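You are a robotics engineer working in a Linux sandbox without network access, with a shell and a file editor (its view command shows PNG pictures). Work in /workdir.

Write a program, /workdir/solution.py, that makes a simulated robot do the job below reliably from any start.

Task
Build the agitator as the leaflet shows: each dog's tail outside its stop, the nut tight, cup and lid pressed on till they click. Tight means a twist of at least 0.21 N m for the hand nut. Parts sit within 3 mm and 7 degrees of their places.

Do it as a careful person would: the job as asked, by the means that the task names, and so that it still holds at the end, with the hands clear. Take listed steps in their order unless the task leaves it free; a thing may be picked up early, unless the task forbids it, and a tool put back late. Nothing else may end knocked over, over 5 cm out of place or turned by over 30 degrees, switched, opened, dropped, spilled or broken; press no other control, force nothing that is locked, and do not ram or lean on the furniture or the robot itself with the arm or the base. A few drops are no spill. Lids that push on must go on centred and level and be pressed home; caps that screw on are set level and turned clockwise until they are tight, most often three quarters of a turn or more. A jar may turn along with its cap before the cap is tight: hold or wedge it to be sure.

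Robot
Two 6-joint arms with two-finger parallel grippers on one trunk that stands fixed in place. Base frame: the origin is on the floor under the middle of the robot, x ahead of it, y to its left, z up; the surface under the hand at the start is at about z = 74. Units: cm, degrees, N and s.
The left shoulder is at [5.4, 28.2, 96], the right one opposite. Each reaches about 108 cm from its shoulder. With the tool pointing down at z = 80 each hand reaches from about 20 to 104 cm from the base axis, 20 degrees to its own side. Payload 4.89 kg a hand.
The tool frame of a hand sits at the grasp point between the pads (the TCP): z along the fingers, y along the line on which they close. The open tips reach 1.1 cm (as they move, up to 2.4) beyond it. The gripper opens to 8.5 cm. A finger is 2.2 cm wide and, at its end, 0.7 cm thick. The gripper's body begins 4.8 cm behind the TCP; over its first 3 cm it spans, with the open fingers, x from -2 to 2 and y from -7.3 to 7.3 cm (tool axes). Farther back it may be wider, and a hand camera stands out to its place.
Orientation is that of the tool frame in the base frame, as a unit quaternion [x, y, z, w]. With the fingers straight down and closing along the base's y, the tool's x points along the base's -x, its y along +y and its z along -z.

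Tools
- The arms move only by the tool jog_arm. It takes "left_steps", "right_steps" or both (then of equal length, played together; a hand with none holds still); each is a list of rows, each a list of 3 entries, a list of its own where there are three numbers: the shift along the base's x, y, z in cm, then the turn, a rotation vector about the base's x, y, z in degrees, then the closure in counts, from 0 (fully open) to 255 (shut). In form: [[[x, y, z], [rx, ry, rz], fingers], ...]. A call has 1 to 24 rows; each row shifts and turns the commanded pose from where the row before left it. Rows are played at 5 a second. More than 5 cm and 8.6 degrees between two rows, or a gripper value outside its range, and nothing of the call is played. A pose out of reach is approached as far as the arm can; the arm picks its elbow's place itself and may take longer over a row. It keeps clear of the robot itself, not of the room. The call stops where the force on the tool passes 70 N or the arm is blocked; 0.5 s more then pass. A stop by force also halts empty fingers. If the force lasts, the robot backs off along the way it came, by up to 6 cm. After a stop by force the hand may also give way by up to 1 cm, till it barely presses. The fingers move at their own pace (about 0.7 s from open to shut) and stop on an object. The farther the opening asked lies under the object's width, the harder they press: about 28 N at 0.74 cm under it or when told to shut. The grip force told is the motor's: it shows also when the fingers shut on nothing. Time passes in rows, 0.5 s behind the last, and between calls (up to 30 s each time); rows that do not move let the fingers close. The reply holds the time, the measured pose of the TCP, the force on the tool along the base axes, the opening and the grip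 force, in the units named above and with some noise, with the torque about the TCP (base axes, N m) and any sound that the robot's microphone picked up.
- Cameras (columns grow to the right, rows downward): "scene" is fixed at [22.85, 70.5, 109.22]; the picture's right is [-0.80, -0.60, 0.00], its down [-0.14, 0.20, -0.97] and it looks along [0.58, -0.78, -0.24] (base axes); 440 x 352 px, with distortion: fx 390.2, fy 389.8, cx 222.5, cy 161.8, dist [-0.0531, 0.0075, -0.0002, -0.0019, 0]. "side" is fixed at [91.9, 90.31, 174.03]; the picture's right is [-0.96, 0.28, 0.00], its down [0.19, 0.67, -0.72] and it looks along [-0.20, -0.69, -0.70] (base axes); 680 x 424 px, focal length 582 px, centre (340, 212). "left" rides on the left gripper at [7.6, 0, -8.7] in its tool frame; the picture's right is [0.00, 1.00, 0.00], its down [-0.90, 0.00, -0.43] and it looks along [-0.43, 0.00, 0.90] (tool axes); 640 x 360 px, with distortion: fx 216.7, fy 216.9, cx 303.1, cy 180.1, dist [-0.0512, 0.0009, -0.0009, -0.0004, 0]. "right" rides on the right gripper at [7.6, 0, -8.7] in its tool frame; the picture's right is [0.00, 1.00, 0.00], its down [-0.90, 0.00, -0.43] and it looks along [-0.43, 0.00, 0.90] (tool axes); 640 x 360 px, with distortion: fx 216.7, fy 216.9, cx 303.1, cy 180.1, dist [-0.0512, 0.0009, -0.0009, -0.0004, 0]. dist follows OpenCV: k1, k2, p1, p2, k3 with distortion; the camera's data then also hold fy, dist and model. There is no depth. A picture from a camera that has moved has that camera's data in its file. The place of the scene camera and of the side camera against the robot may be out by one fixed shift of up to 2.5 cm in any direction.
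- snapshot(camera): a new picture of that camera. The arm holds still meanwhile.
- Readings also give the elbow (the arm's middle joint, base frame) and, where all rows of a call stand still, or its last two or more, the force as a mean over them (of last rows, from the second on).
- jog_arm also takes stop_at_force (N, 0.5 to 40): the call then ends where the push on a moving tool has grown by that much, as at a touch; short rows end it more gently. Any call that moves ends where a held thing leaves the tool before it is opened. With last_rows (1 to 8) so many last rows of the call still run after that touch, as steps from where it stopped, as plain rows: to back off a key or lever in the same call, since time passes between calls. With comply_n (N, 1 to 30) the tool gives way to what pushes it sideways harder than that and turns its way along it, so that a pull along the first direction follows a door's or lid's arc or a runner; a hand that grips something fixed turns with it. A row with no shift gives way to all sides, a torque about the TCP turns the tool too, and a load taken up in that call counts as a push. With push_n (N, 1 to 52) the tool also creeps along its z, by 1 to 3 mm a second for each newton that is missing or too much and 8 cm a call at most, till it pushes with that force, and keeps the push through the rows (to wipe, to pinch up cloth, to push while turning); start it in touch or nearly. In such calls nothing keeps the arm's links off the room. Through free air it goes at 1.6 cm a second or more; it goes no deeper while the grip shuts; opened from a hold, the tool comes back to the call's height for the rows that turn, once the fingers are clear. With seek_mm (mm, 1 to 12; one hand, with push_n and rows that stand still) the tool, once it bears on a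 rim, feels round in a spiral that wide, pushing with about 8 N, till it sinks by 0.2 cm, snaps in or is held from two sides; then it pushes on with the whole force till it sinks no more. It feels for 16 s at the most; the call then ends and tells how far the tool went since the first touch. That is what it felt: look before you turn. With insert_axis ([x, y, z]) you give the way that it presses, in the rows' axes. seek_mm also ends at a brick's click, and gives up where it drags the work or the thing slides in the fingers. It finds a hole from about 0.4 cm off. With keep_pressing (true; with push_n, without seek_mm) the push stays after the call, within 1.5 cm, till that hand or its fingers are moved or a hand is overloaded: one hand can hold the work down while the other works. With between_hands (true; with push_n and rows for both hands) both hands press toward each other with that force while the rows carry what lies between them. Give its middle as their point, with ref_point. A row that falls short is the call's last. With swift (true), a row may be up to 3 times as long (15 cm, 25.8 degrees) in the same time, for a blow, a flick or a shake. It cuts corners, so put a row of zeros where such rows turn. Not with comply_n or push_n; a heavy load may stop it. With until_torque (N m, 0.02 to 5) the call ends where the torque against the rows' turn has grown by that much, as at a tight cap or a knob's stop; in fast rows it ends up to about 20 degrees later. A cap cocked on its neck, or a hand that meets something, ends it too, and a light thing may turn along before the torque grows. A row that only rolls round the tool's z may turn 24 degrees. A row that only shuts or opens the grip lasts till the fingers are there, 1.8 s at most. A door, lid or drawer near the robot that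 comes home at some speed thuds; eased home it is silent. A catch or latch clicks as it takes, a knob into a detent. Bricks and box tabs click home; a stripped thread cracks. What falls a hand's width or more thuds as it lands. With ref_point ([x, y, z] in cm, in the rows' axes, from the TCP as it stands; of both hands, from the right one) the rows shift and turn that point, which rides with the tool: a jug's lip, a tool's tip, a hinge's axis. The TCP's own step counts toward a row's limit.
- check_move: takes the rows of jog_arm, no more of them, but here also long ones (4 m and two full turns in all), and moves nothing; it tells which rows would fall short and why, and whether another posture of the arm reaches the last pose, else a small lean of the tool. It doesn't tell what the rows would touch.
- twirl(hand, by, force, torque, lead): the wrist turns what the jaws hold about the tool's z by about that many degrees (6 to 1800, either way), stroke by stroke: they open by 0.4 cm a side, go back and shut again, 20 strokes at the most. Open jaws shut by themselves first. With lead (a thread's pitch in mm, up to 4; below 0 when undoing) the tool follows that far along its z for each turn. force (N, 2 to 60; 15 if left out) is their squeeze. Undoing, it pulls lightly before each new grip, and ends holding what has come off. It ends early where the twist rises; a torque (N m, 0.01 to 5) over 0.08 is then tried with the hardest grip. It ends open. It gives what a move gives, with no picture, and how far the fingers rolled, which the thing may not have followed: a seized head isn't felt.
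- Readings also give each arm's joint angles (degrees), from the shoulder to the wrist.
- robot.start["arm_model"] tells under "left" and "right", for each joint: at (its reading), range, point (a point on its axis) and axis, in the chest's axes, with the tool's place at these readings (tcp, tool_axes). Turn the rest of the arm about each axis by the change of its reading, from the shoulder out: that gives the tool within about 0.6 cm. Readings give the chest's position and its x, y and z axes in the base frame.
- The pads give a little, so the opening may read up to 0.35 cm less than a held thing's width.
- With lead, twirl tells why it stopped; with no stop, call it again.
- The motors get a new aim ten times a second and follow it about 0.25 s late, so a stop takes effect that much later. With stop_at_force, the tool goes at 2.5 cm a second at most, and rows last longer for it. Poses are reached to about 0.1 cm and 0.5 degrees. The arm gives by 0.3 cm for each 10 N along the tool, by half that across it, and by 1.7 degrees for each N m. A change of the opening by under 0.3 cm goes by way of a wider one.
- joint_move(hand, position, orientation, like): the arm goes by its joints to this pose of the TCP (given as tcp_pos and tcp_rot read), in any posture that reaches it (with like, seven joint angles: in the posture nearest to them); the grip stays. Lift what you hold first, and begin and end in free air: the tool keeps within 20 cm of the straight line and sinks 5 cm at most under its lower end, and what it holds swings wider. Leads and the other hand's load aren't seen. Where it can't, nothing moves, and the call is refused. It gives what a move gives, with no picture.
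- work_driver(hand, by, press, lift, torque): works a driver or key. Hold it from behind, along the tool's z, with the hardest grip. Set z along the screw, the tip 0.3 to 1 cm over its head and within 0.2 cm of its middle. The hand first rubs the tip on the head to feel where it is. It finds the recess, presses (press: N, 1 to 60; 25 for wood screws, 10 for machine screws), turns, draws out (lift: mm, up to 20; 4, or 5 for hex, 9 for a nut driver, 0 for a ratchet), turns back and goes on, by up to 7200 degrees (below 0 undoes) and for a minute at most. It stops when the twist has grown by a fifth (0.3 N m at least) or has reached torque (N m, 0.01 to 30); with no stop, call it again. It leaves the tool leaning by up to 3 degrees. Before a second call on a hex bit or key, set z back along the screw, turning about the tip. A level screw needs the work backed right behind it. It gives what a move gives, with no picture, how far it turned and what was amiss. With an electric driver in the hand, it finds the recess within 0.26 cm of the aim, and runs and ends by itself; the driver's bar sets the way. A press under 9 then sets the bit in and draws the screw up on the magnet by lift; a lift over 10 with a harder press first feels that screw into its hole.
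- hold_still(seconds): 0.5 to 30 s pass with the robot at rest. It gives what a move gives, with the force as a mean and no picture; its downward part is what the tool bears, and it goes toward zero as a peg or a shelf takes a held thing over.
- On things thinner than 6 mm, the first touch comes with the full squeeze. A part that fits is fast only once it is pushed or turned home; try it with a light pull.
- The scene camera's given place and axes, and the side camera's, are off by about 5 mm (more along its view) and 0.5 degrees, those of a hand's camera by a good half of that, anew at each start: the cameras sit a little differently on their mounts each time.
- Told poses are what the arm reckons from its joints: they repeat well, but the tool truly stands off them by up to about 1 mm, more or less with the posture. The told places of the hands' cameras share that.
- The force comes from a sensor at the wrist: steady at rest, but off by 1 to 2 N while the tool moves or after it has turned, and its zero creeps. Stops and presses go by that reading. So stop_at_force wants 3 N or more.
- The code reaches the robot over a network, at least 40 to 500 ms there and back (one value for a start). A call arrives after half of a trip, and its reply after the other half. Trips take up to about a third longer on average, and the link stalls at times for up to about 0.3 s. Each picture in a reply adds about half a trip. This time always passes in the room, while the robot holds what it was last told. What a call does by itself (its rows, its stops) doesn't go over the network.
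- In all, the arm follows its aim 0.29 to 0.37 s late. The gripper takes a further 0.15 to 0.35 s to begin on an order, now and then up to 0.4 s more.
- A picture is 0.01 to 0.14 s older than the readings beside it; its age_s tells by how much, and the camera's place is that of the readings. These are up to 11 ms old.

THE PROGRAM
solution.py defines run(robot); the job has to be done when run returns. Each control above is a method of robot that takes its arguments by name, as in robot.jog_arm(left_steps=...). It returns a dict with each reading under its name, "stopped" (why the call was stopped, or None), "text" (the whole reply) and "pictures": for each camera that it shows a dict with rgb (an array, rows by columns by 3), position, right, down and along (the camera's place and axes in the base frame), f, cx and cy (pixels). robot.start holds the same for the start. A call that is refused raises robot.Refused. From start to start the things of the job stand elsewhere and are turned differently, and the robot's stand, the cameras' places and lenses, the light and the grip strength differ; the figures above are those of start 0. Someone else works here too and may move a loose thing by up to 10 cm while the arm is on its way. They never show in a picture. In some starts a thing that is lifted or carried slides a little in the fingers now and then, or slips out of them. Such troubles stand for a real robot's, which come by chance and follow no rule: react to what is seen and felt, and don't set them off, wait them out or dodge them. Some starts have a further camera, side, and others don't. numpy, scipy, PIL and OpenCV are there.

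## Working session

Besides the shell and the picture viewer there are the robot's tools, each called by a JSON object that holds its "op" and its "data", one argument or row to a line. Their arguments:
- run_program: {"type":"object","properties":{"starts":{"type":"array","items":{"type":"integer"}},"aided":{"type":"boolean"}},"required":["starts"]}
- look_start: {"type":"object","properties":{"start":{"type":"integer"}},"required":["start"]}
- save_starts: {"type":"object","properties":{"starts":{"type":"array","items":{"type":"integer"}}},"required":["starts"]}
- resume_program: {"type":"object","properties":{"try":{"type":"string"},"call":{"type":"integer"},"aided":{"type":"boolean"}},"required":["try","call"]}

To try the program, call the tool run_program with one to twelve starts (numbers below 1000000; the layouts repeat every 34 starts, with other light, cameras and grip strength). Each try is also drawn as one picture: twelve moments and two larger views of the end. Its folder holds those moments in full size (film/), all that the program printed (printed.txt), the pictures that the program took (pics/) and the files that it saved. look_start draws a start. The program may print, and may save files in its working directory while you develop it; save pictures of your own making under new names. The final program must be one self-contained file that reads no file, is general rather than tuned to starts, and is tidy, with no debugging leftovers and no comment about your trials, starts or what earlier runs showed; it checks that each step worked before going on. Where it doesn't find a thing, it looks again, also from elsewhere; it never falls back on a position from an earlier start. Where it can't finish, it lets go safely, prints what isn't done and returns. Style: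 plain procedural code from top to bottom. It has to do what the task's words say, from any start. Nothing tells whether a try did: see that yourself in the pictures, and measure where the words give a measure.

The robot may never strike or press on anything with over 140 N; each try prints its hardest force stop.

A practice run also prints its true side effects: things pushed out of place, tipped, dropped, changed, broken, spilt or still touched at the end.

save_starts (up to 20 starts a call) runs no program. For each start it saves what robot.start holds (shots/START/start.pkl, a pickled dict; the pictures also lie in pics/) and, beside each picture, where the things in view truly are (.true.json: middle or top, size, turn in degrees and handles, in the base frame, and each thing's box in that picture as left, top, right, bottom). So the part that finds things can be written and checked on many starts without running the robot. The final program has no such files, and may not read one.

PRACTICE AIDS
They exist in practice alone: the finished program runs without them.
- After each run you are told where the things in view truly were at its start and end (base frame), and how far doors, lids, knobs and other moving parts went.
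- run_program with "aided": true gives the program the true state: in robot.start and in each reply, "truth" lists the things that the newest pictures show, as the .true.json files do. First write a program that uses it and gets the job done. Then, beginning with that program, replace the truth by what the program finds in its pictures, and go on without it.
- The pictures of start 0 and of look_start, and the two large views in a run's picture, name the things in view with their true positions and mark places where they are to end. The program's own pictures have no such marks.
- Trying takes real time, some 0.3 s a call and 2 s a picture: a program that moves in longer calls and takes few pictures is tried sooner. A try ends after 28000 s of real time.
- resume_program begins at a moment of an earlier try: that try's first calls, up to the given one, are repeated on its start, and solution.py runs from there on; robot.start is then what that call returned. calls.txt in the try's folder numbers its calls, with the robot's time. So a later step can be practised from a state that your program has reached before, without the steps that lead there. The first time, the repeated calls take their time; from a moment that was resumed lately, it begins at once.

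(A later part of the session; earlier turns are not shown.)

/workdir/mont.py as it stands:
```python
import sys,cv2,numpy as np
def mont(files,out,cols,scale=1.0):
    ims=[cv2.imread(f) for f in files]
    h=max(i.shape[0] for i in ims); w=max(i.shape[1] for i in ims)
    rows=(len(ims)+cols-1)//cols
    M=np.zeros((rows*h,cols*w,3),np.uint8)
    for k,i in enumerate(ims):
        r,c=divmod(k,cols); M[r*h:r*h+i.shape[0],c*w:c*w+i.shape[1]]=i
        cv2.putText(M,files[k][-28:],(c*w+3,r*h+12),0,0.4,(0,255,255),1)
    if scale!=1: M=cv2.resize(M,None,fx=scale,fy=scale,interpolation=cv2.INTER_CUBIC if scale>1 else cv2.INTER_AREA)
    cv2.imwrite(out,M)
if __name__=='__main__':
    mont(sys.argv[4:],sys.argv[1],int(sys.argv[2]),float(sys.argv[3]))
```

View /workdir/m.png

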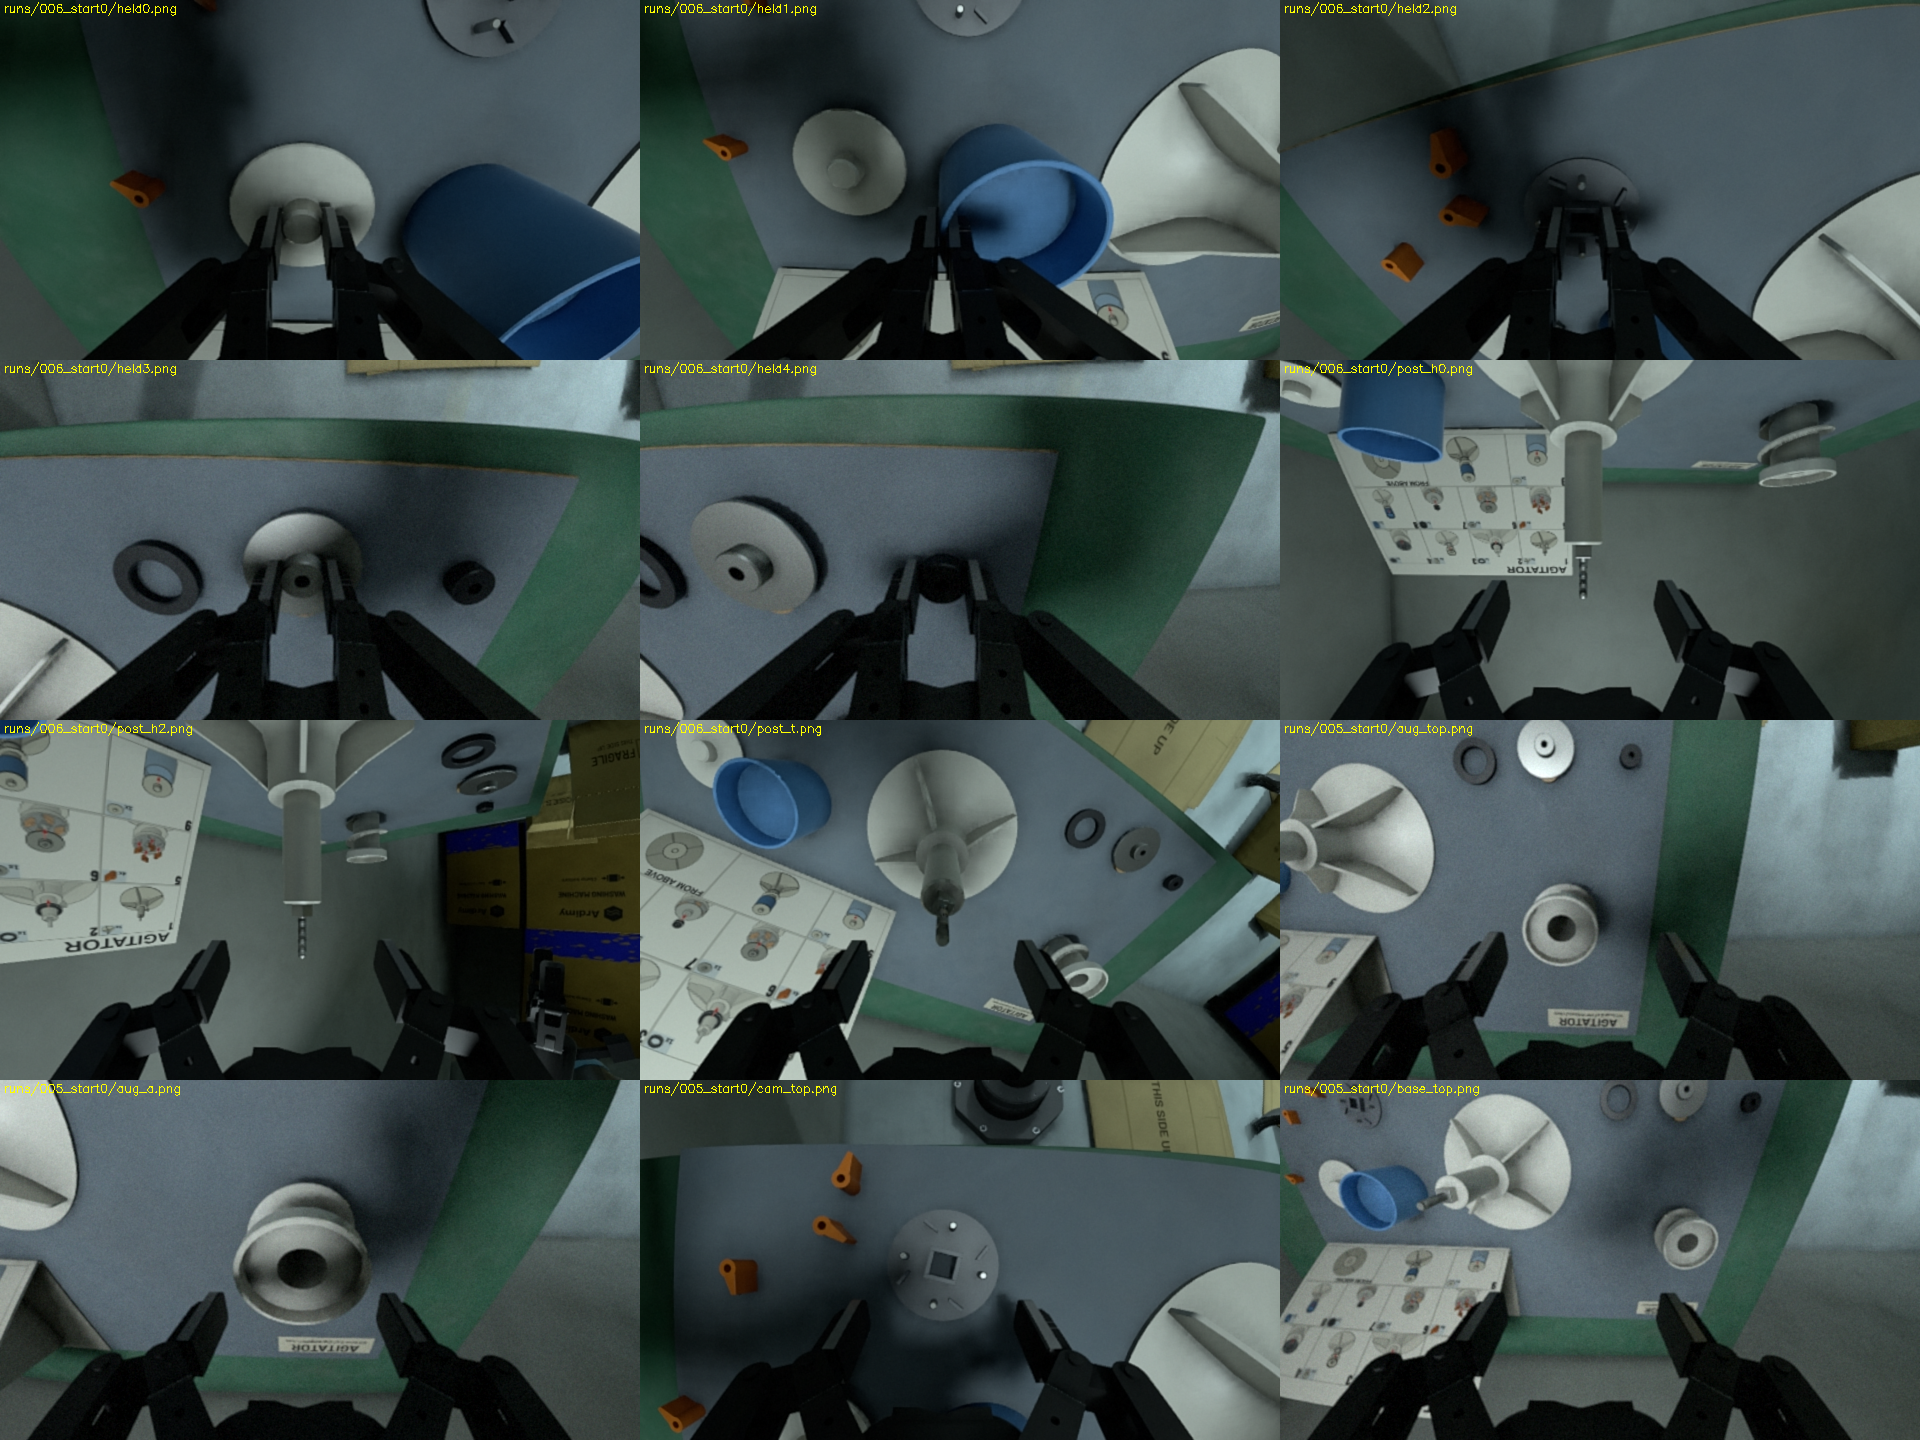

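View /workdir/m2.png

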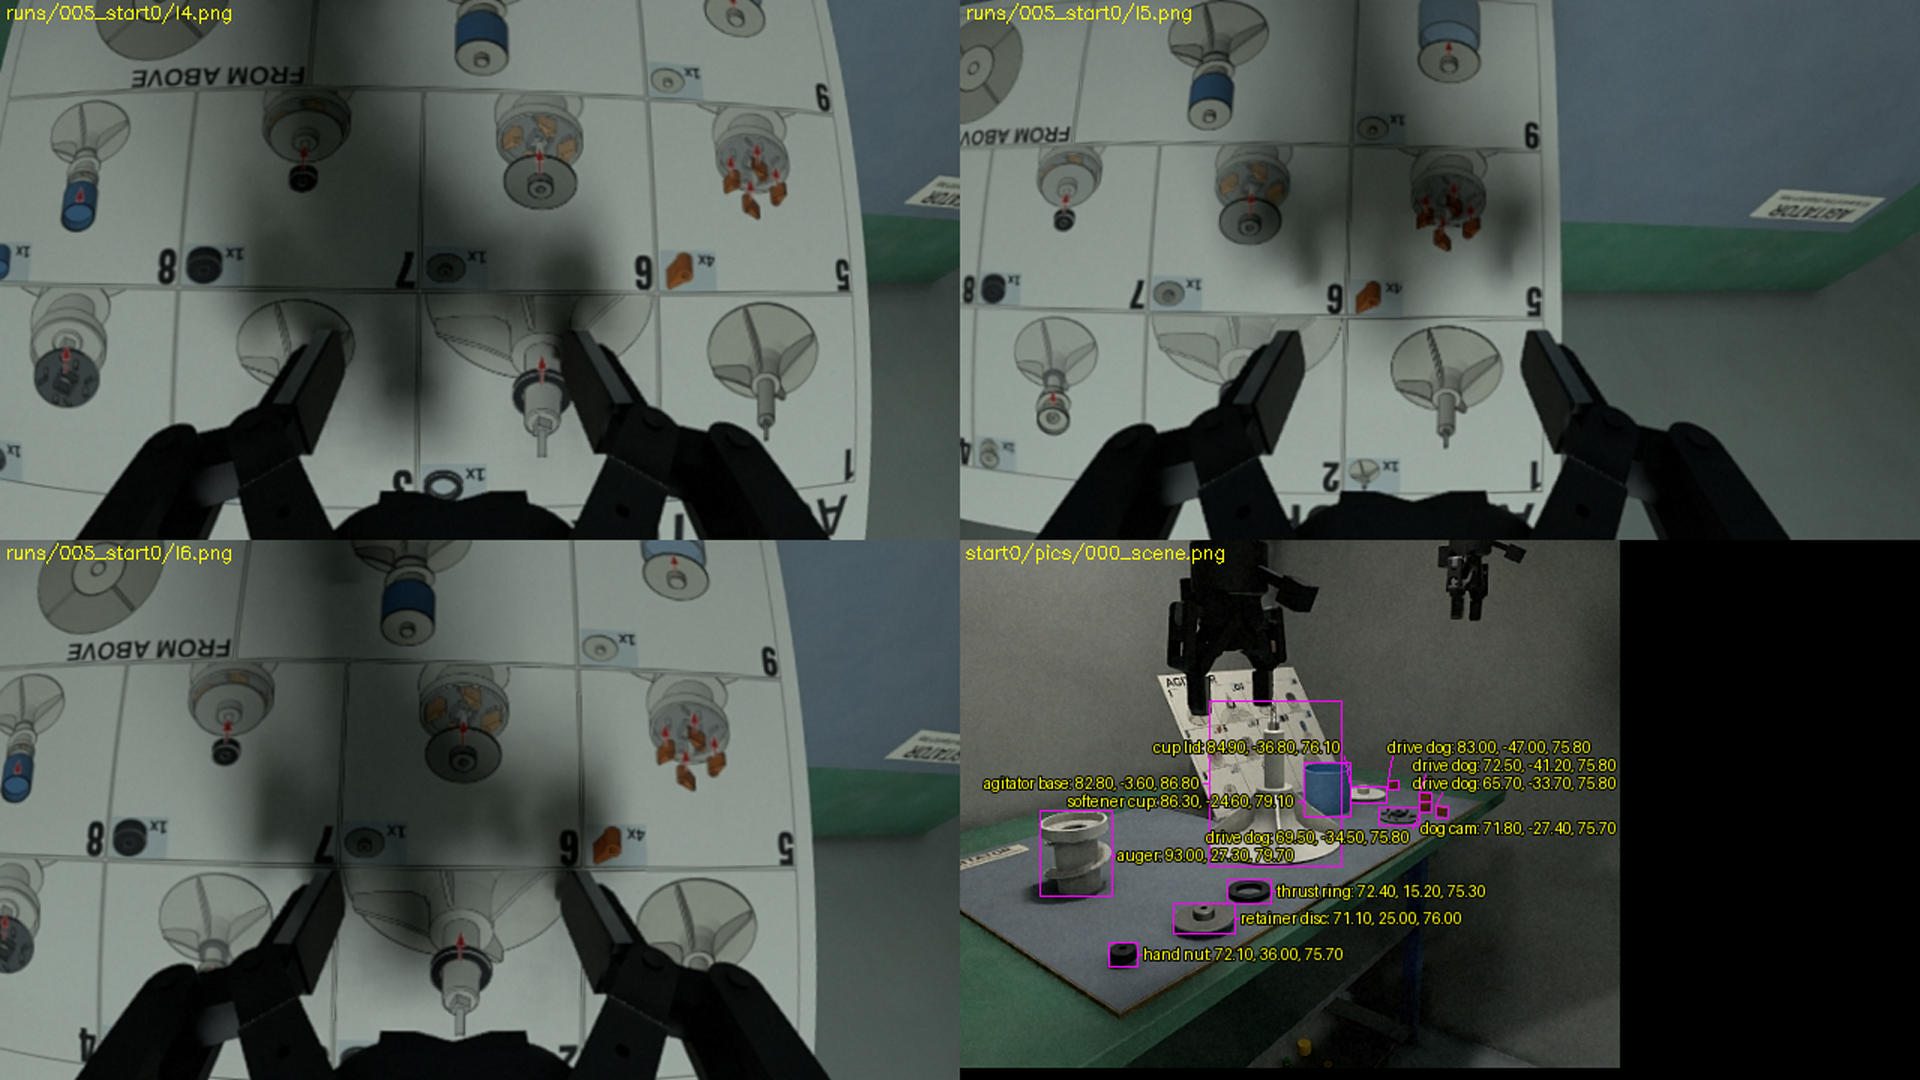

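```bash
cd /workdir && cat runs/008_start3/printed.txt | cut -c1-170; head -c 1500 runs/008_start3/calls.txt; grep -n "grip\|held" runs/006_start0/printed.txt | cut -c1-220 | head -30
```

```text
move  t 2.7 [81.98, -9.95, 101.96] [-0.151, 0.965, 0.033, 0.211] F [1.4, 0.1, 1.1] T [-0.08, 0.21, 0.0] w 8.52 0.0 stop None [] []
t+ [-0.01   0.023  0.   ] [ 0.02 -0.04 -0.01] err [ 0.03 -0.06 -0.01] [-0.151, 0.965, 0.033, 0.213] [12.9, 35.0, 0.0, 71.4, 131.3, 87.9, -4.5]
t+ [-0.02   0.046  0.   ] [ 0.02 -0.04 -0.01] err [ 0.04 -0.09 -0.01] [-0.151, 0.965, 0.033, 0.213] [12.9, 35.0, 0.0, 71.4, 131.3, 87.9, -4.5]
t+ [-0.029  0.069  0.   ] [-0.02  0.04 -0.02] err [ 0.01 -0.03 -0.02] [-0.151, 0.965, 0.033, 0.213] [12.9, 35.1, 0.0, 71.4, 131.2, 88.0, -4.4]
t+ [-0.039  0.092  0.   ] [-0.02  0.04 -0.02] err [ 0.02 -0.05 -0.02] [-0.151, 0.965, 0.033, 0.213] [12.9, 35.1, 0.0, 71.4, 131.3, 88.0, -4.4]
t+ [-0.049  0.115  0.   ] [-0.02  0.04 -0.03] err [ 0.03 -0.08 -0.03] [-0.151, 0.965, 0.033, 0.213] [12.9, 35.1, 0.0, 71.4, 131.3, 88.0, -4.4]
t+ [-0.059  0.138  0.   ] [-0.02  0.04 -0.02] err [ 0.04 -0.1  -0.02] [-0.151, 0.965, 0.033, 0.213] [12.9, 35.1, 0.0, 71.4, 131.3, 88.0, -4.4]
t+ [-0.068  0.161  0.   ] [-0.02  0.04 -0.02] err [ 0.05 -0.12 -0.02] [-0.151, 0.965, 0.033, 0.213] [12.9, 35.1, 0.0, 71.4, 131.3, 88.0, -4.4]
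t+ [-0.078  0.184  0.   ] [-0.04  0.15 -0.04] err [ 0.04 -0.03 -0.04] [-0.151, 0.965, 0.033, 0.213] [13.0, 35.1, 0.0, 71.4, 131.2, 88.0, -4.3]
t+ [-0.088  0.207  0.   ] [-0.04  0.15 -0.04] err [ 0.05 -0.06 -0.04] [-0.151, 0.965, 0.033, 0.213] [13.0, 35.1, 0.0, 71.4, 131.2, 88.0, -4.3]
t+ [-0.098  0.23   0.   ] [-0.04  0.15 -0.05] err [ 0.06 -0.08 -0.05] [-0.151, 0.965, 0.033, 0.213] [13.0, 35.1, 0.0, 71.4, 131.2, 88.0, -4.3]
t+ [-0.107  0.253  0.   ] [-0.04  0.14 -0.04] err [ 0.07 -0.11 -0.04] [-0.151, 0.965, 0.033, 0.213] [13.0, 35.1, 0.0, 71.4, 131.2, 88.0, -4.3]
t+ [-0.117  0.276  0.   ] [-0.14  0.2   0.01] err [-0.02 -0.08  0.01] [-0.151, 0.965, 0.033, 0.213] [13.1, 35.0, 0.0, 71.5, 131.3, 88.0, -4.3]
t+ [-0.127  0.299  0.   ] [-0.12  0.19 -0.01] err [ 0.01 -0.11 -0.01] [-0.151, 0.965, 0.033, 0.213] [13.1, 35.0, 0.0, 71.5, 131.3, 88.0, -4.3]
t+ [-0.137  0.322  0.   ] [-0.12  0.19 -0.01] err [ 0.02 -0.13 -0.01] [-0.151, 0.965, 0.033, 0.213] [13.1, 35.0, 0.0, 71.5, 131.3, 88.0, -4.3]
t- [-0.127  0.299  0.   ] [-0.12  0.19 -0.01] err [ 0.01 -0.11 -0.01] [-0.151, 0.965, 0.033, 0.213] [13.1, 35.0, 0.0, 71.5, 131.3, 88.0, -4.3]
t- [-0.117  0.276  0.   ] [-0.12  0.19 -0.01] err [-0.   -0.09 -0.01] [-0.151, 0.965, 0.033, 0.213] [13.1, 35.0, 0.0, 71.5, 131.3, 88.0, -4.3]
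t- [-0.107  0.253  0.   ] [-0.12  0.19 -0.01] err [-0.01 -0.06 -0.01] [-0.151, 0.965, 0.033, 0.213] [13.1, 35.0, 0.0, 71.5, 131.3, 88.0, -4.3]
t- [-0.098  0.23   0.   ] [-0.12  0.19 -0.01] err [-0.02 -0.04 -0.01] [-0.151, 0.965, 0.033, 0.213] [13.1, 35.0, 0.0, 71.5, 131.3, 88.0, -4.3]
t- [-0.088  0.207  0.   ] [-0.09  0.08 -0.05] err [-0.   -0.13 -0.05] [-0.151, 0.965, 0.033, 0.213] [13.0, 35.0, 0.0, 71.5, 131.3, 88.0, -4.3]
t- [-0.078  0.184  0.   ] [-0.09  0.08 -0.05] err [-0.01 -0.1  -0.05] [-0.151, 0.965, 0.033, 0.213] [13.0, 35.0, 0.0, 71.5, 131.3, 88.0, -4.3]
t- [-0.068  0.161  0.   ] [-0.09  0.08 -0.05] err [-0.02 -0.08 -0.05] [-0.151, 0.965, 0.033, 0.213] [13.0, 35.0, 0.0, 71.5, 131.3, 88.0, -4.3]
t- [-0.058  0.138  0.   ] [-0.09  0.08 -0.05] err [-0.03 -0.06 -0.05] [-0.151, 0.965, 0.033, 0.213] [13.0, 35.0, 0.0, 71.5, 131.3, 88.0, -4.3]
t- [-0.049  0.115  0.   ] [-0.09  0.08 -0.05] err [-0.04 -0.03 -0.05] [-0.151, 0.965, 0.033, 0.213] [13.0, 35.0, 0.0, 71.5, 131.3, 88.0, -4.3]
t- [-0.039  0.092  0.   ] [-0.06  0.01 -0.04] err [-0.02 -0.08 -0.04] [-0.151, 0.965, 0.033, 0.213] [12.9, 35.0, 0.0, 71.6, 131.3, 87.9, -4.4]
e+ [-0.015  0.098  0.   ] [-0.06  0.02 -0.04] err [-0.05 -0.08 -0.04] [-0.151, 0.965, 0.033, 0.213] [12.9, 35.0, 0.0, 71.6, 131.3, 88.0, -4.4]
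e+ [0.01  0.104 0.   ] [ 0.02  0.02 -0.04] err [ 0.01 -0.08 -0.04] [-0.151, 0.965, 0.033, 0.213] [12.9, 35.1, 0.0, 71.3, 131.2, 88.0, -4.4]
e+ [0.034 0.11  0.   ] [ 0.02  0.02 -0.04] err [-0.01 -0.09 -0.04] [-0.151, 0.965, 0.033, 0.213] [12.9, 35.1, 0.0, 71.3, 131.2, 88.0, -4.4]
e+ [0.058 0.116 0.   ] [ 0.02  0.02 -0.04] err [-0.04 -0.1  -0.04] [-0.151, 0.965, 0.033, 0.213] [12.9, 35.1, 0.0, 71.3, 131.2, 88.0, -4.4]
e+ [0.082 0.122 0.   ] [ 0.02  0.02 -0.04] err [-0.06 -0.1  -0.04] [-0.151, 0.965, 0.033, 0.213] [12.9, 35.1, 0.0, 71.3, 131.2, 88.0, -4.4]
e+ [0.107 0.128 0.   ] [ 0.12  0.05 -0.01] err [ 0.01 -0.08 -0.01] [-0.151, 0.965, 0.033, 0.213] [12.9, 35.2, 0.0, 71.1, 131.1, 88.0, -4.4]
e+ [0.131 0.134 0.   ] [ 0.11  0.05 -0.01] err [-0.02 -0.08 -0.01] [-0.151, 0.965, 0.033, 0.213] [12.9, 35.2, 0.0, 71.1, 131.2, 88.0, -4.4]
e+ [0.155 0.14  0.   ] [ 0.11  0.05 -0.01] err [-0.05 -0.09 -0.01] [-0.151, 0.965, 0.033, 0.213] [12.9, 35.2, 0.0, 71.1, 131.2, 88.0, -4.4]
e+ [0.179 0.146 0.   ] [ 0.11  0.05 -0.01] err [-0.07 -0.1  -0.01] [-0.151, 0.965, 0.033, 0.213] [12.9, 35.2, 0.0, 71.1, 131.2, 88.0, -4.4]
e+ [0.204 0.152 0.   ] [ 0.11  0.05 -0.01] err [-0.09 -0.1  -0.01] [-0.151, 0.965, 0.033, 0.213] [12.9, 35.2, 0.0, 71.1, 131.2, 88.0, -4.4]
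tz [0.194 0.175 0.   ] [ 0.11  0.15 -0.02] err [-0.08 -0.03 -0.02] [-0.155, 0.964, 0.034, 0.213] [12.9, 35.2, 0.0, 71.1, 131.1, 87.8, -4.8]
tz [0.184 0.198 0.   ] [0.13 0.15 0.  ] err [-0.05 -0.05  0.  ] [-0.155, 0.964, 0.034, 0.213] [12.9, 35.2, 0.0, 71.0, 131.1, 87.8, -4.9]
tz [0.174 0.221 0.   ] [0.15 0.16 0.01] err [-0.02 -0.06  0.01] [-0.155, 0.964, 0.034, 0.213] [12.9, 35.3, 0.0, 71.0, 131.1, 87.8, -4.8]
tz [0.164 0.244 0.   ] [ 0.15  0.17 -0.03] err [-0.01 -0.07 -0.03] [-0.155, 0.964, 0.034, 0.213] [12.9, 35.3, 0.0, 71.0, 131.1, 87.8, -4.8]
tz [0.155 0.267 0.   ] [ 0.13  0.22 -0.04] err [-0.02 -0.05 -0.04] [-0.155, 0.964, 0.034, 0.213] [13.0, 35.3, 0.0, 71.0, 131.1, 87.8, -4.8]
tz [0.145 0.29  0.   ] [0.14 0.22 0.  ] err [-0.   -0.07  0.  ] [-0.155, 0.964, 0.034, 0.213] [13.0, 35.3, 0.0, 70.9, 131.1, 87.8, -4.8]
tz [0.135 0.313 0.   ] [0.16 0.22 0.01] err [ 0.02 -0.09  0.01] [-0.155, 0.964, 0.034, 0.213] [13.0, 35.3, 0.0, 70.9, 131.0, 87.8, -4.8]
tz [0.125 0.336 0.   ] [ 0.11  0.21 -0.04] err [-0.02 -0.13 -0.04] [-0.155, 0.964, 0.034, 0.213] [13.0, 35.3, 0.0, 71.1, 131.2, 87.8, -4.8]
tz [0.116 0.359 0.   ] [0.08 0.29 0.03] err [-0.04 -0.07  0.03] [-0.155, 0.964, 0.034, 0.213] [13.1, 35.3, 0.0, 71.0, 131.1, 87.8, -4.7]
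tz [0.106 0.382 0.   ] [ 0.09  0.29 -0.01] err [-0.02 -0.09 -0.01] [-0.155, 0.964, 0.034, 0.213] [13.1, 35.3, 0.0, 71.0, 131.1, 87.8, -4.7]
tz [0.096 0.405 0.   ] [0.1  0.3  0.03] err [ 0.   -0.11  0.03] [-0.155, 0.964, 0.034, 0.213] [13.1, 35.3, 0.0, 70.9, 131.1, 87.8, -4.7]
tz [0.086 0.428 0.   ] [0.07 0.41 0.03] err [-0.02 -0.02  0.03] [-0.155, 0.964, 0.034, 0.213] [13.1, 35.3, 0.0, 70.9, 131.1, 87.8, -4.7]
tt [0.077 0.451 0.   ] [-0.01  0.38  0.02] err [-0.09 -0.07  0.02] [-0.155, 0.964, 0.034, 0.213] [13.1, 35.2, 0.0, 71.1, 131.2, 87.8, -4.7]
tt [0.067 0.474 0.   ] [-0.02  0.41  0.03] err [-0.09 -0.06  0.03] [-0.155, 0.964, 0.034, 0.213] [13.2, 35.2, 0.0, 71.1, 131.1, 87.8, -4.6]
tt [0.057 0.497 0.   ] [0.09 0.46 0.04] err [ 0.03 -0.04  0.04] [-0.155, 0.964, 0.034, 0.213] [13.2, 35.4, 0.0, 70.8, 131.0, 87.9, -4.6]
tt [0.047 0.52  0.   ] [0.01 0.45 0.01] err [-0.04 -0.07  0.01] [-0.155, 0.964, 0.034, 0.213] [13.2, 35.3, 0.0, 71.0, 131.1, 87.9, -4.6]
tt [0.038 0.543 0.   ] [0.01 0.44 0.01] err [-0.03 -0.1   0.01] [-0.155, 0.964, 0.034, 0.213] [13.2, 35.3, 0.0, 71.0, 131.1, 87.9, -4.6]
tt [0.028 0.566 0.   ] [0.   0.46 0.03] err [-0.03 -0.11  0.03] [-0.155, 0.964, 0.034, 0.213] [13.2, 35.3, 0.0, 71.0, 131.1, 87.9, -4.6]
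tt [0.018 0.589 0.   ] [0.   0.47 0.05] err [-0.02 -0.12  0.05] [-0.155, 0.964, 0.034, 0.213] [13.2, 35.3, 0.0, 71.0, 131.1, 87.9, -4.6]
tt [0.008 0.612 0.   ] [0.1  0.51 0.08] err [ 0.09 -0.1   0.08] [-0.155, 0.964, 0.034, 0.213] [13.2, 35.4, 0.0, 70.7, 131.0, 87.9, -4.6]
tt [-0.001  0.635  0.   ] [0.11 0.56 0.06] err [ 0.11 -0.08  0.06] [-0.155, 0.964, 0.034, 0.213] [13.3, 35.4, 0.0, 70.7, 131.0, 87.9, -4.5]
tt [-0.011  0.658  0.   ] [0.01 0.54 0.02] err [ 0.02 -0.12  0.02] [-0.155, 0.964, 0.034, 0.213] [13.3, 35.3, 0.0, 70.9, 131.1, 87.9, -4.5]
tt [-0.021  0.681  0.   ] [0.   0.58 0.03] err [ 0.02 -0.1   0.03] [-0.155, 0.964, 0.034, 0.213] [13.3, 35.3, 0.0, 70.9, 131.1, 87.9, -4.5]
tt [-0.031  0.704  0.   ] [0.01 0.58 0.04] err [ 0.04 -0.12  0.04] [-0.155, 0.964, 0.034, 0.213] [13.3, 35.3, 0.0, 70.9, 131.0, 87.9, -4.5]
ez [-0.006  0.71   0.   ] [0.1  0.61 0.  ] err [ 0.11 -0.1   0.  ] [-0.155, 0.964, 0.034, 0.213] [13.3, 35.5, 0.0, 70.7, 131.0, 87.9, -4.5]
ez [0.018 0.716 0.   ] [0.11 0.61 0.  ] err [ 0.09 -0.11  0.  ] [-0.155, 0.964, 0.034, 0.213] [13.3, 35.5, 0.0, 70.6, 131.0, 87.9, -4.5]
ez [0.042 0.722 0.   ] [ 0.11  0.62 -0.03] err [ 0.07 -0.1  -0.03] [-0.155, 0.964, 0.034, 0.213] [13.3, 35.5, 0.0, 70.6, 131.0, 87.9, -4.5]
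ez [0.066 0.728 0.   ] [0.12 0.62 0.01] err [ 0.05 -0.11  0.01] [-0.155, 0.964, 0.034, 0.213] [13.3, 35.5, 0.0, 70.6, 131.0, 87.9, -4.5]
ez [0.091 0.734 0.   ] [0.12 0.62 0.  ] err [ 0.03 -0.11  0.  ] [-0.155, 0.964, 0.034, 0.213] [13.3, 35.5, 0.0, 70.6, 131.0, 87.9, -4.5]
ez [0.115 0.74  0.   ] [0.12 0.62 0.01] err [ 0.   -0.12  0.01] [-0.155, 0.964, 0.034, 0.213] [13.3, 35.5, 0.0, 70.6, 131.0, 87.9, -4.5]
ez [0.139 0.746 0.   ] [0.21 0.64 0.05] err [ 0.07 -0.11  0.05] [-0.155, 0.964, 0.034, 0.213] [13.3, 35.6, 0.0, 70.4, 130.9, 87.9, -4.5]
ez [0.163 0.752 0.   ] [0.21 0.64 0.02] err [ 0.05 -0.11  0.02] [-0.155, 0.964, 0.034, 0.213] [13.3, 35.6, 0.0, 70.4, 130.9, 87.9, -4.5]
1 2.7 s jog_arm
2 4.0 s jog_arm
3 5.3 s jog_arm
4 6.6 s jog_arm
5 8.0 s jog_arm
6 9.3 s jog_arm
7 10.6 s jog_arm
8 11.9 s jog_arm
9 13.2 s jog_arm
10 14.6 s jog_arm
11 15.9 s jog_arm
12 17.2 s jog_arm
13 18.5 s jog_arm
14 19.8 s jog_arm
15 21.1 s jog_arm
16 22.4 s jog_arm
17 23.6 s jog_arm
18 24.9 s jog_arm
19 26.2 s jog_arm
20 27.5 s jog_arm
21 28.8 s jog_arm
22 30.1 s jog_arm
23 31.4 s jog_arm
24 32.7 s jog_arm
25 34.0 s jog_arm
26 35.3 s jog_arm
27 36.6 s jog_arm
28 37.9 s jog_arm
29 39.2 s jog_arm
30 40.6 s jog_arm
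31 42.0 s jog_arm
32 43.3 s jog_arm
33 44.6 s jog_arm
34 45.9 s jog_arm
35 47.2 s jog_arm
36 48.7 s jog_arm
37 50.2 s jog_arm
38 51.7 s jog_arm
39 53.2 s jog_arm
40 54.7 s jog_arm
41 56.2 s jog_arm
42 57.7 s jog_arm
43 59.2 s jog_arm
44 60.7 s jog_arm
45 62.2 s jog_arm
46 63.7 s jog_arm
47 65.2 s jog_arm
48 66.7 s jog_arm
49 68.2 s jog_arm
50 69.7 s jog_arm
51 71.2 s jog_arm
52 72.7 s jog_arm
53 74.3 s jog_arm
54 75.8 s jog_arm
55 77.3 s jog_arm
56 78.8 s jog_arm
57 80.3 s jog_arm
58 81.9 s jog_arm
59 83.4 s jog_arm
60 85.1 s jog_arm
61 86.8 s jog_arm
62 88.5 s jog_arm
63 90.2 s jog_arm
64 91.9 s jog_arm
65 93.6 s jog_arm
66 95.4 s jog_arm
67 97.1 s jog_arm
2:grip 40 t 4.1 [65.95, -19.98, 107.97] [-0.167, 0.952, 0.046, 0.254] F [-1.0, 0.1, 0.2] T [-0.02, -0.08, -0.04] w 7.2 0.0 stop None [] []
3:grip 80 t 6.3 [65.95, -19.98, 107.97] [-0.167, 0.952, 0.046, 0.254] F [-1.0, 0.1, 0.2] T [-0.03, -0.08, -0.04] w 5.8 0.1 stop None [] []
4:grip 120 t 8.6 [65.95, -19.98, 107.97] [-0.167, 0.952, 0.046, 0.254] F [-1.1, 0.3, 0.1] T [-0.05, -0.1, -0.05] w 4.52 0.0 stop None [] []
5:grip 160 t 10.6 [65.95, -19.98, 107.97] [-0.167, 0.952, 0.046, 0.254] F [-1.0, 0.3, 0.4] T [-0.05, -0.08, -0.05] w 3.2 0.0 stop None [] []
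6:grip 200 t 12.8 [65.95, -19.98, 107.97] [-0.167, 0.952, 0.046, 0.254] F [-1.0, 0.4, 0.4] T [-0.07, -0.08, -0.07] w 1.8 0.1 stop None [] []
7:grip 220 t 15.0 [65.95, -19.98, 107.97] [-0.167, 0.952, 0.046, 0.254] F [-1.1, 0.3, 0.2] T [-0.05, -0.09, -0.06] w 1.12 0.1 stop None [] []
8:grip 240 t 17.1 [65.95, -19.98, 107.97] [-0.167, 0.952, 0.046, 0.254] F [-1.0, 0.2, 0.0] T [-0.02, -0.1, -0.04] w 0.44 0.0 stop None [] []
9:grip 255 t 19.1 [65.95, -19.98, 107.97] [-0.167, 0.952, 0.046, 0.254] F [-1.0, 0.1, 0.0] T [-0.02, -0.1, -0.03] w 0.0 22.0 stop None [] []
10:grip 0 t 21.7 [65.95, -19.98, 107.97] [-0.167, 0.952, 0.046, 0.254] F [-1.0, 0.3, 0.2] T [-0.05, -0.08, -0.07] w 8.52 0.1 stop None [] []
27:left_gripper_width: 8.52
28:left_gripper_force: 0.1
35:right_gripper_width: 0.0
36:right_gripper_force: 20.9
51:grip 160 t 61.2 [66.03, -15.01, 80.28] [0.0, 1.0, -0.001, -0.001] F [0.3, 0.7, -0.3] T [-0.09, 0.04, -0.02] w 3.2 0.1 stop None [] []
55:grip 80 t 69.1 [66.06, -14.98, 80.23] [0.0, 1.0, -0.001, -0.001] F [-0.3, 0.1, -0.3] T [-0.01, -0.05, 0.0] w 5.88 0.1 stop None [] []
59:grip 0 t 77.2 [66.06, -15.0, 79.83] [0.0, 1.0, -0.001, -0.001] F [0.2, -0.1, 0.2] T [0.01, 0.02, 0.0] w 8.48 0.0 stop None [] []
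67:grip 255 t 95.1 [84.87, -36.72, 78.7] [0.0, 1.0, -0.001, -0.001] F [0.1, 0.2, 0.7] T [-0.02, 0.02, 0.02] w 2.6 27.6 stop None [] []
76:grip 100 t 115.2 [84.89, -36.87, 78.7] [0.002, 1.0, 0.0, -0.001] F [-0.5, -0.3, 0.7] T [0.04, -0.07, 0.02] w 5.16 0.1 stop None [] []
81:grip 255 t 123.8 [86.3, -29.15, 83.48] [0.002, 1.0, 0.0, -0.001] F [0.1, 0.1, 0.2] T [-0.03, 0.02, 0.02] w 0.44 25.2 stop None [] []
90:grip 170 t 141.7 [86.26, -29.13, 83.54] [-0.002, 1.0, -0.001, -0.003] F [-0.1, -0.3, 0.6] T [0.04, -0.01, 0.01] w 2.8 0.0 stop None [] []
95:grip 255 t 150.4 [71.78, -27.46, 78.27] [0.124, 0.992, -0.002, 0.002] F [-0.7, -0.4, 8.3] T [-0.11, 0.08, 0.03] w 2.12 27.7 stop None [] []
104:grip 165 t 169.9 [71.84, -27.43, 78.28] [0.121, 0.993, 0.0, -0.001] F [0.5, 0.1, 0.5] T [0.01, 0.1, 0.02] w 3.04 0.2 stop None [] []
111:grip 255 t 186.7 [71.11, 25.07, 78.51] [-0.001, 1.0, -0.002, 0.001] F [-0.9, -0.2, 0.8] T [-0.01, -0.13, 0.01] w 2.56 28.0 stop None [] []
120:grip 100 t 206.2 [71.06, 24.97, 78.52] [-0.003, 1.0, 0.001, -0.001] F [-0.4, 0.0, -0.4] T [-0.01, -0.07, 0.01] w 5.16 0.1 stop None [] []
125:grip 255 t 214.5 [72.12, 36.02, 77.54] [0.002, 1.0, 0.002, -0.001] F [-0.9, 0.4, 0.1] T [-0.09, -0.14, 0.0] w 2.76 27.9 stop None [] []
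134:grip 100 t 233.9 [72.06, 36.05, 77.58] [-0.002, 1.0, 0.0, 0.001] F [-1.3, 0.1, 0.4] T [-0.03, -0.18, 0.01] w 5.16 0.1 stop None [] []
```

```bash
cd /workdir && python mont.py m.png 2 1.5 runs/007_start0/fr{0,80,160,255}.png; cat shots/22/pics/*side*.true.json | head -c 2500
```

```text
{"time_s": 0.0, "things": [{"name": "agitator base", "centre": [79.8, -11.3, 86.8], "size": [22.4, 22.4, 23.8], "yaw": -94.0, "tilt": 0, "foot_top_z": [74.9, 98.7], "box": [319, 173, 402, 266]}, {"name": "thrust ring", "centre": [70.2, 8.0, 75.3], "size": [5.8, 5.8, 0.9], "yaw": -94.0, "tilt": 0, "foot_top_z": [74.9, 75.8], "box": [359, 155, 379, 172]}, {"name": "auger", "centre": [92.0, 11.6, 79.7], "size": [9.1, 9.1, 9.7], "yaw": -92.0, "tilt": 0, "foot_top_z": [74.9, 84.6], "box": [427, 158, 465, 201]}, {"name": "dog cam", "centre": [69.9, -30.1, 75.7], "size": [7.6, 7.6, 1.6], "yaw": -94.0, "tilt": 0, "foot_top_z": [74.9, 76.5], "box": [272, 246, 302, 274]}, {"name": "drive dog", "centre": [62.1, -22.5, 75.8], "size": [1.4, 2.4, 1.8], "yaw": 180.0, "tilt": 0, "foot_top_z": [74.9, 76.7], "box": [278, 217, 287, 226]}, {"name": "drive dog", "centre": [89.3, -44.9, 75.8], "size": [1.4, 2.4, 1.8], "yaw": 18.0, "tilt": 0, "foot_top_z": [74.9, 76.7], "box": [308, 349, 317, 360]}, {"name": "drive dog", "centre": [62.1, -27.9, 75.8], "size": [1.4, 2.4, 1.8], "yaw": 116.0, "tilt": 0, "foot_top_z": [74.9, 76.7], "box": [265, 232, 274, 241]}, {"name": "drive dog", "centre": [62.8, -37.6, 75.8], "size": [1.4, 2.4, 1.8], "yaw": 163.0, "tilt": 0, "foot_top_z": [74.9, 76.7], "box": [241, 261, 252, 269]}, {"name": "retainer disc", "centre": [72.9, 30.1, 76.0], "size": [7.4, 7.4, 2.2], "yaw": 3.0, "tilt": 0, "foot_top_z": [74.9, 77.1], "box": [402, 113, 426, 130]}, {"name": "hand nut", "centre":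 [86.9, 24.6, 75.7], "size": [2.8, 2.7, 1.6], "yaw": 68.0, "tilt": 0, "foot_top_z": [74.9, 76.5], "box": [441, 147, 451, 157]}, {"name": "softener cup", "centre": [84.3, -32.2, 79.1], "size": [9.5, 9.5, 8.5], "yaw": -94.0, "tilt": 0, "foot_top_z": [74.9, 83.4], "box": [306, 266, 348, 317]}, {"name": "cup lid", "centre": [80.3, -49.9, 76.1], "size": [9.5, 9.5, 2.4], "yaw": -111.0, "tilt": 0, "foot_top_z": [74.9, 77.3], "box": [246, 328, 289, 372]}, {"name": "leaflet", "centre": [103.2, -35.6, 88.2], "size": [42.0, 19.3, 26.5], "yaw": -94.0, "tilt": 0, "foot_top_z": [74.9, 101.4], "box": [292, 255, 494, 424]}]}
```

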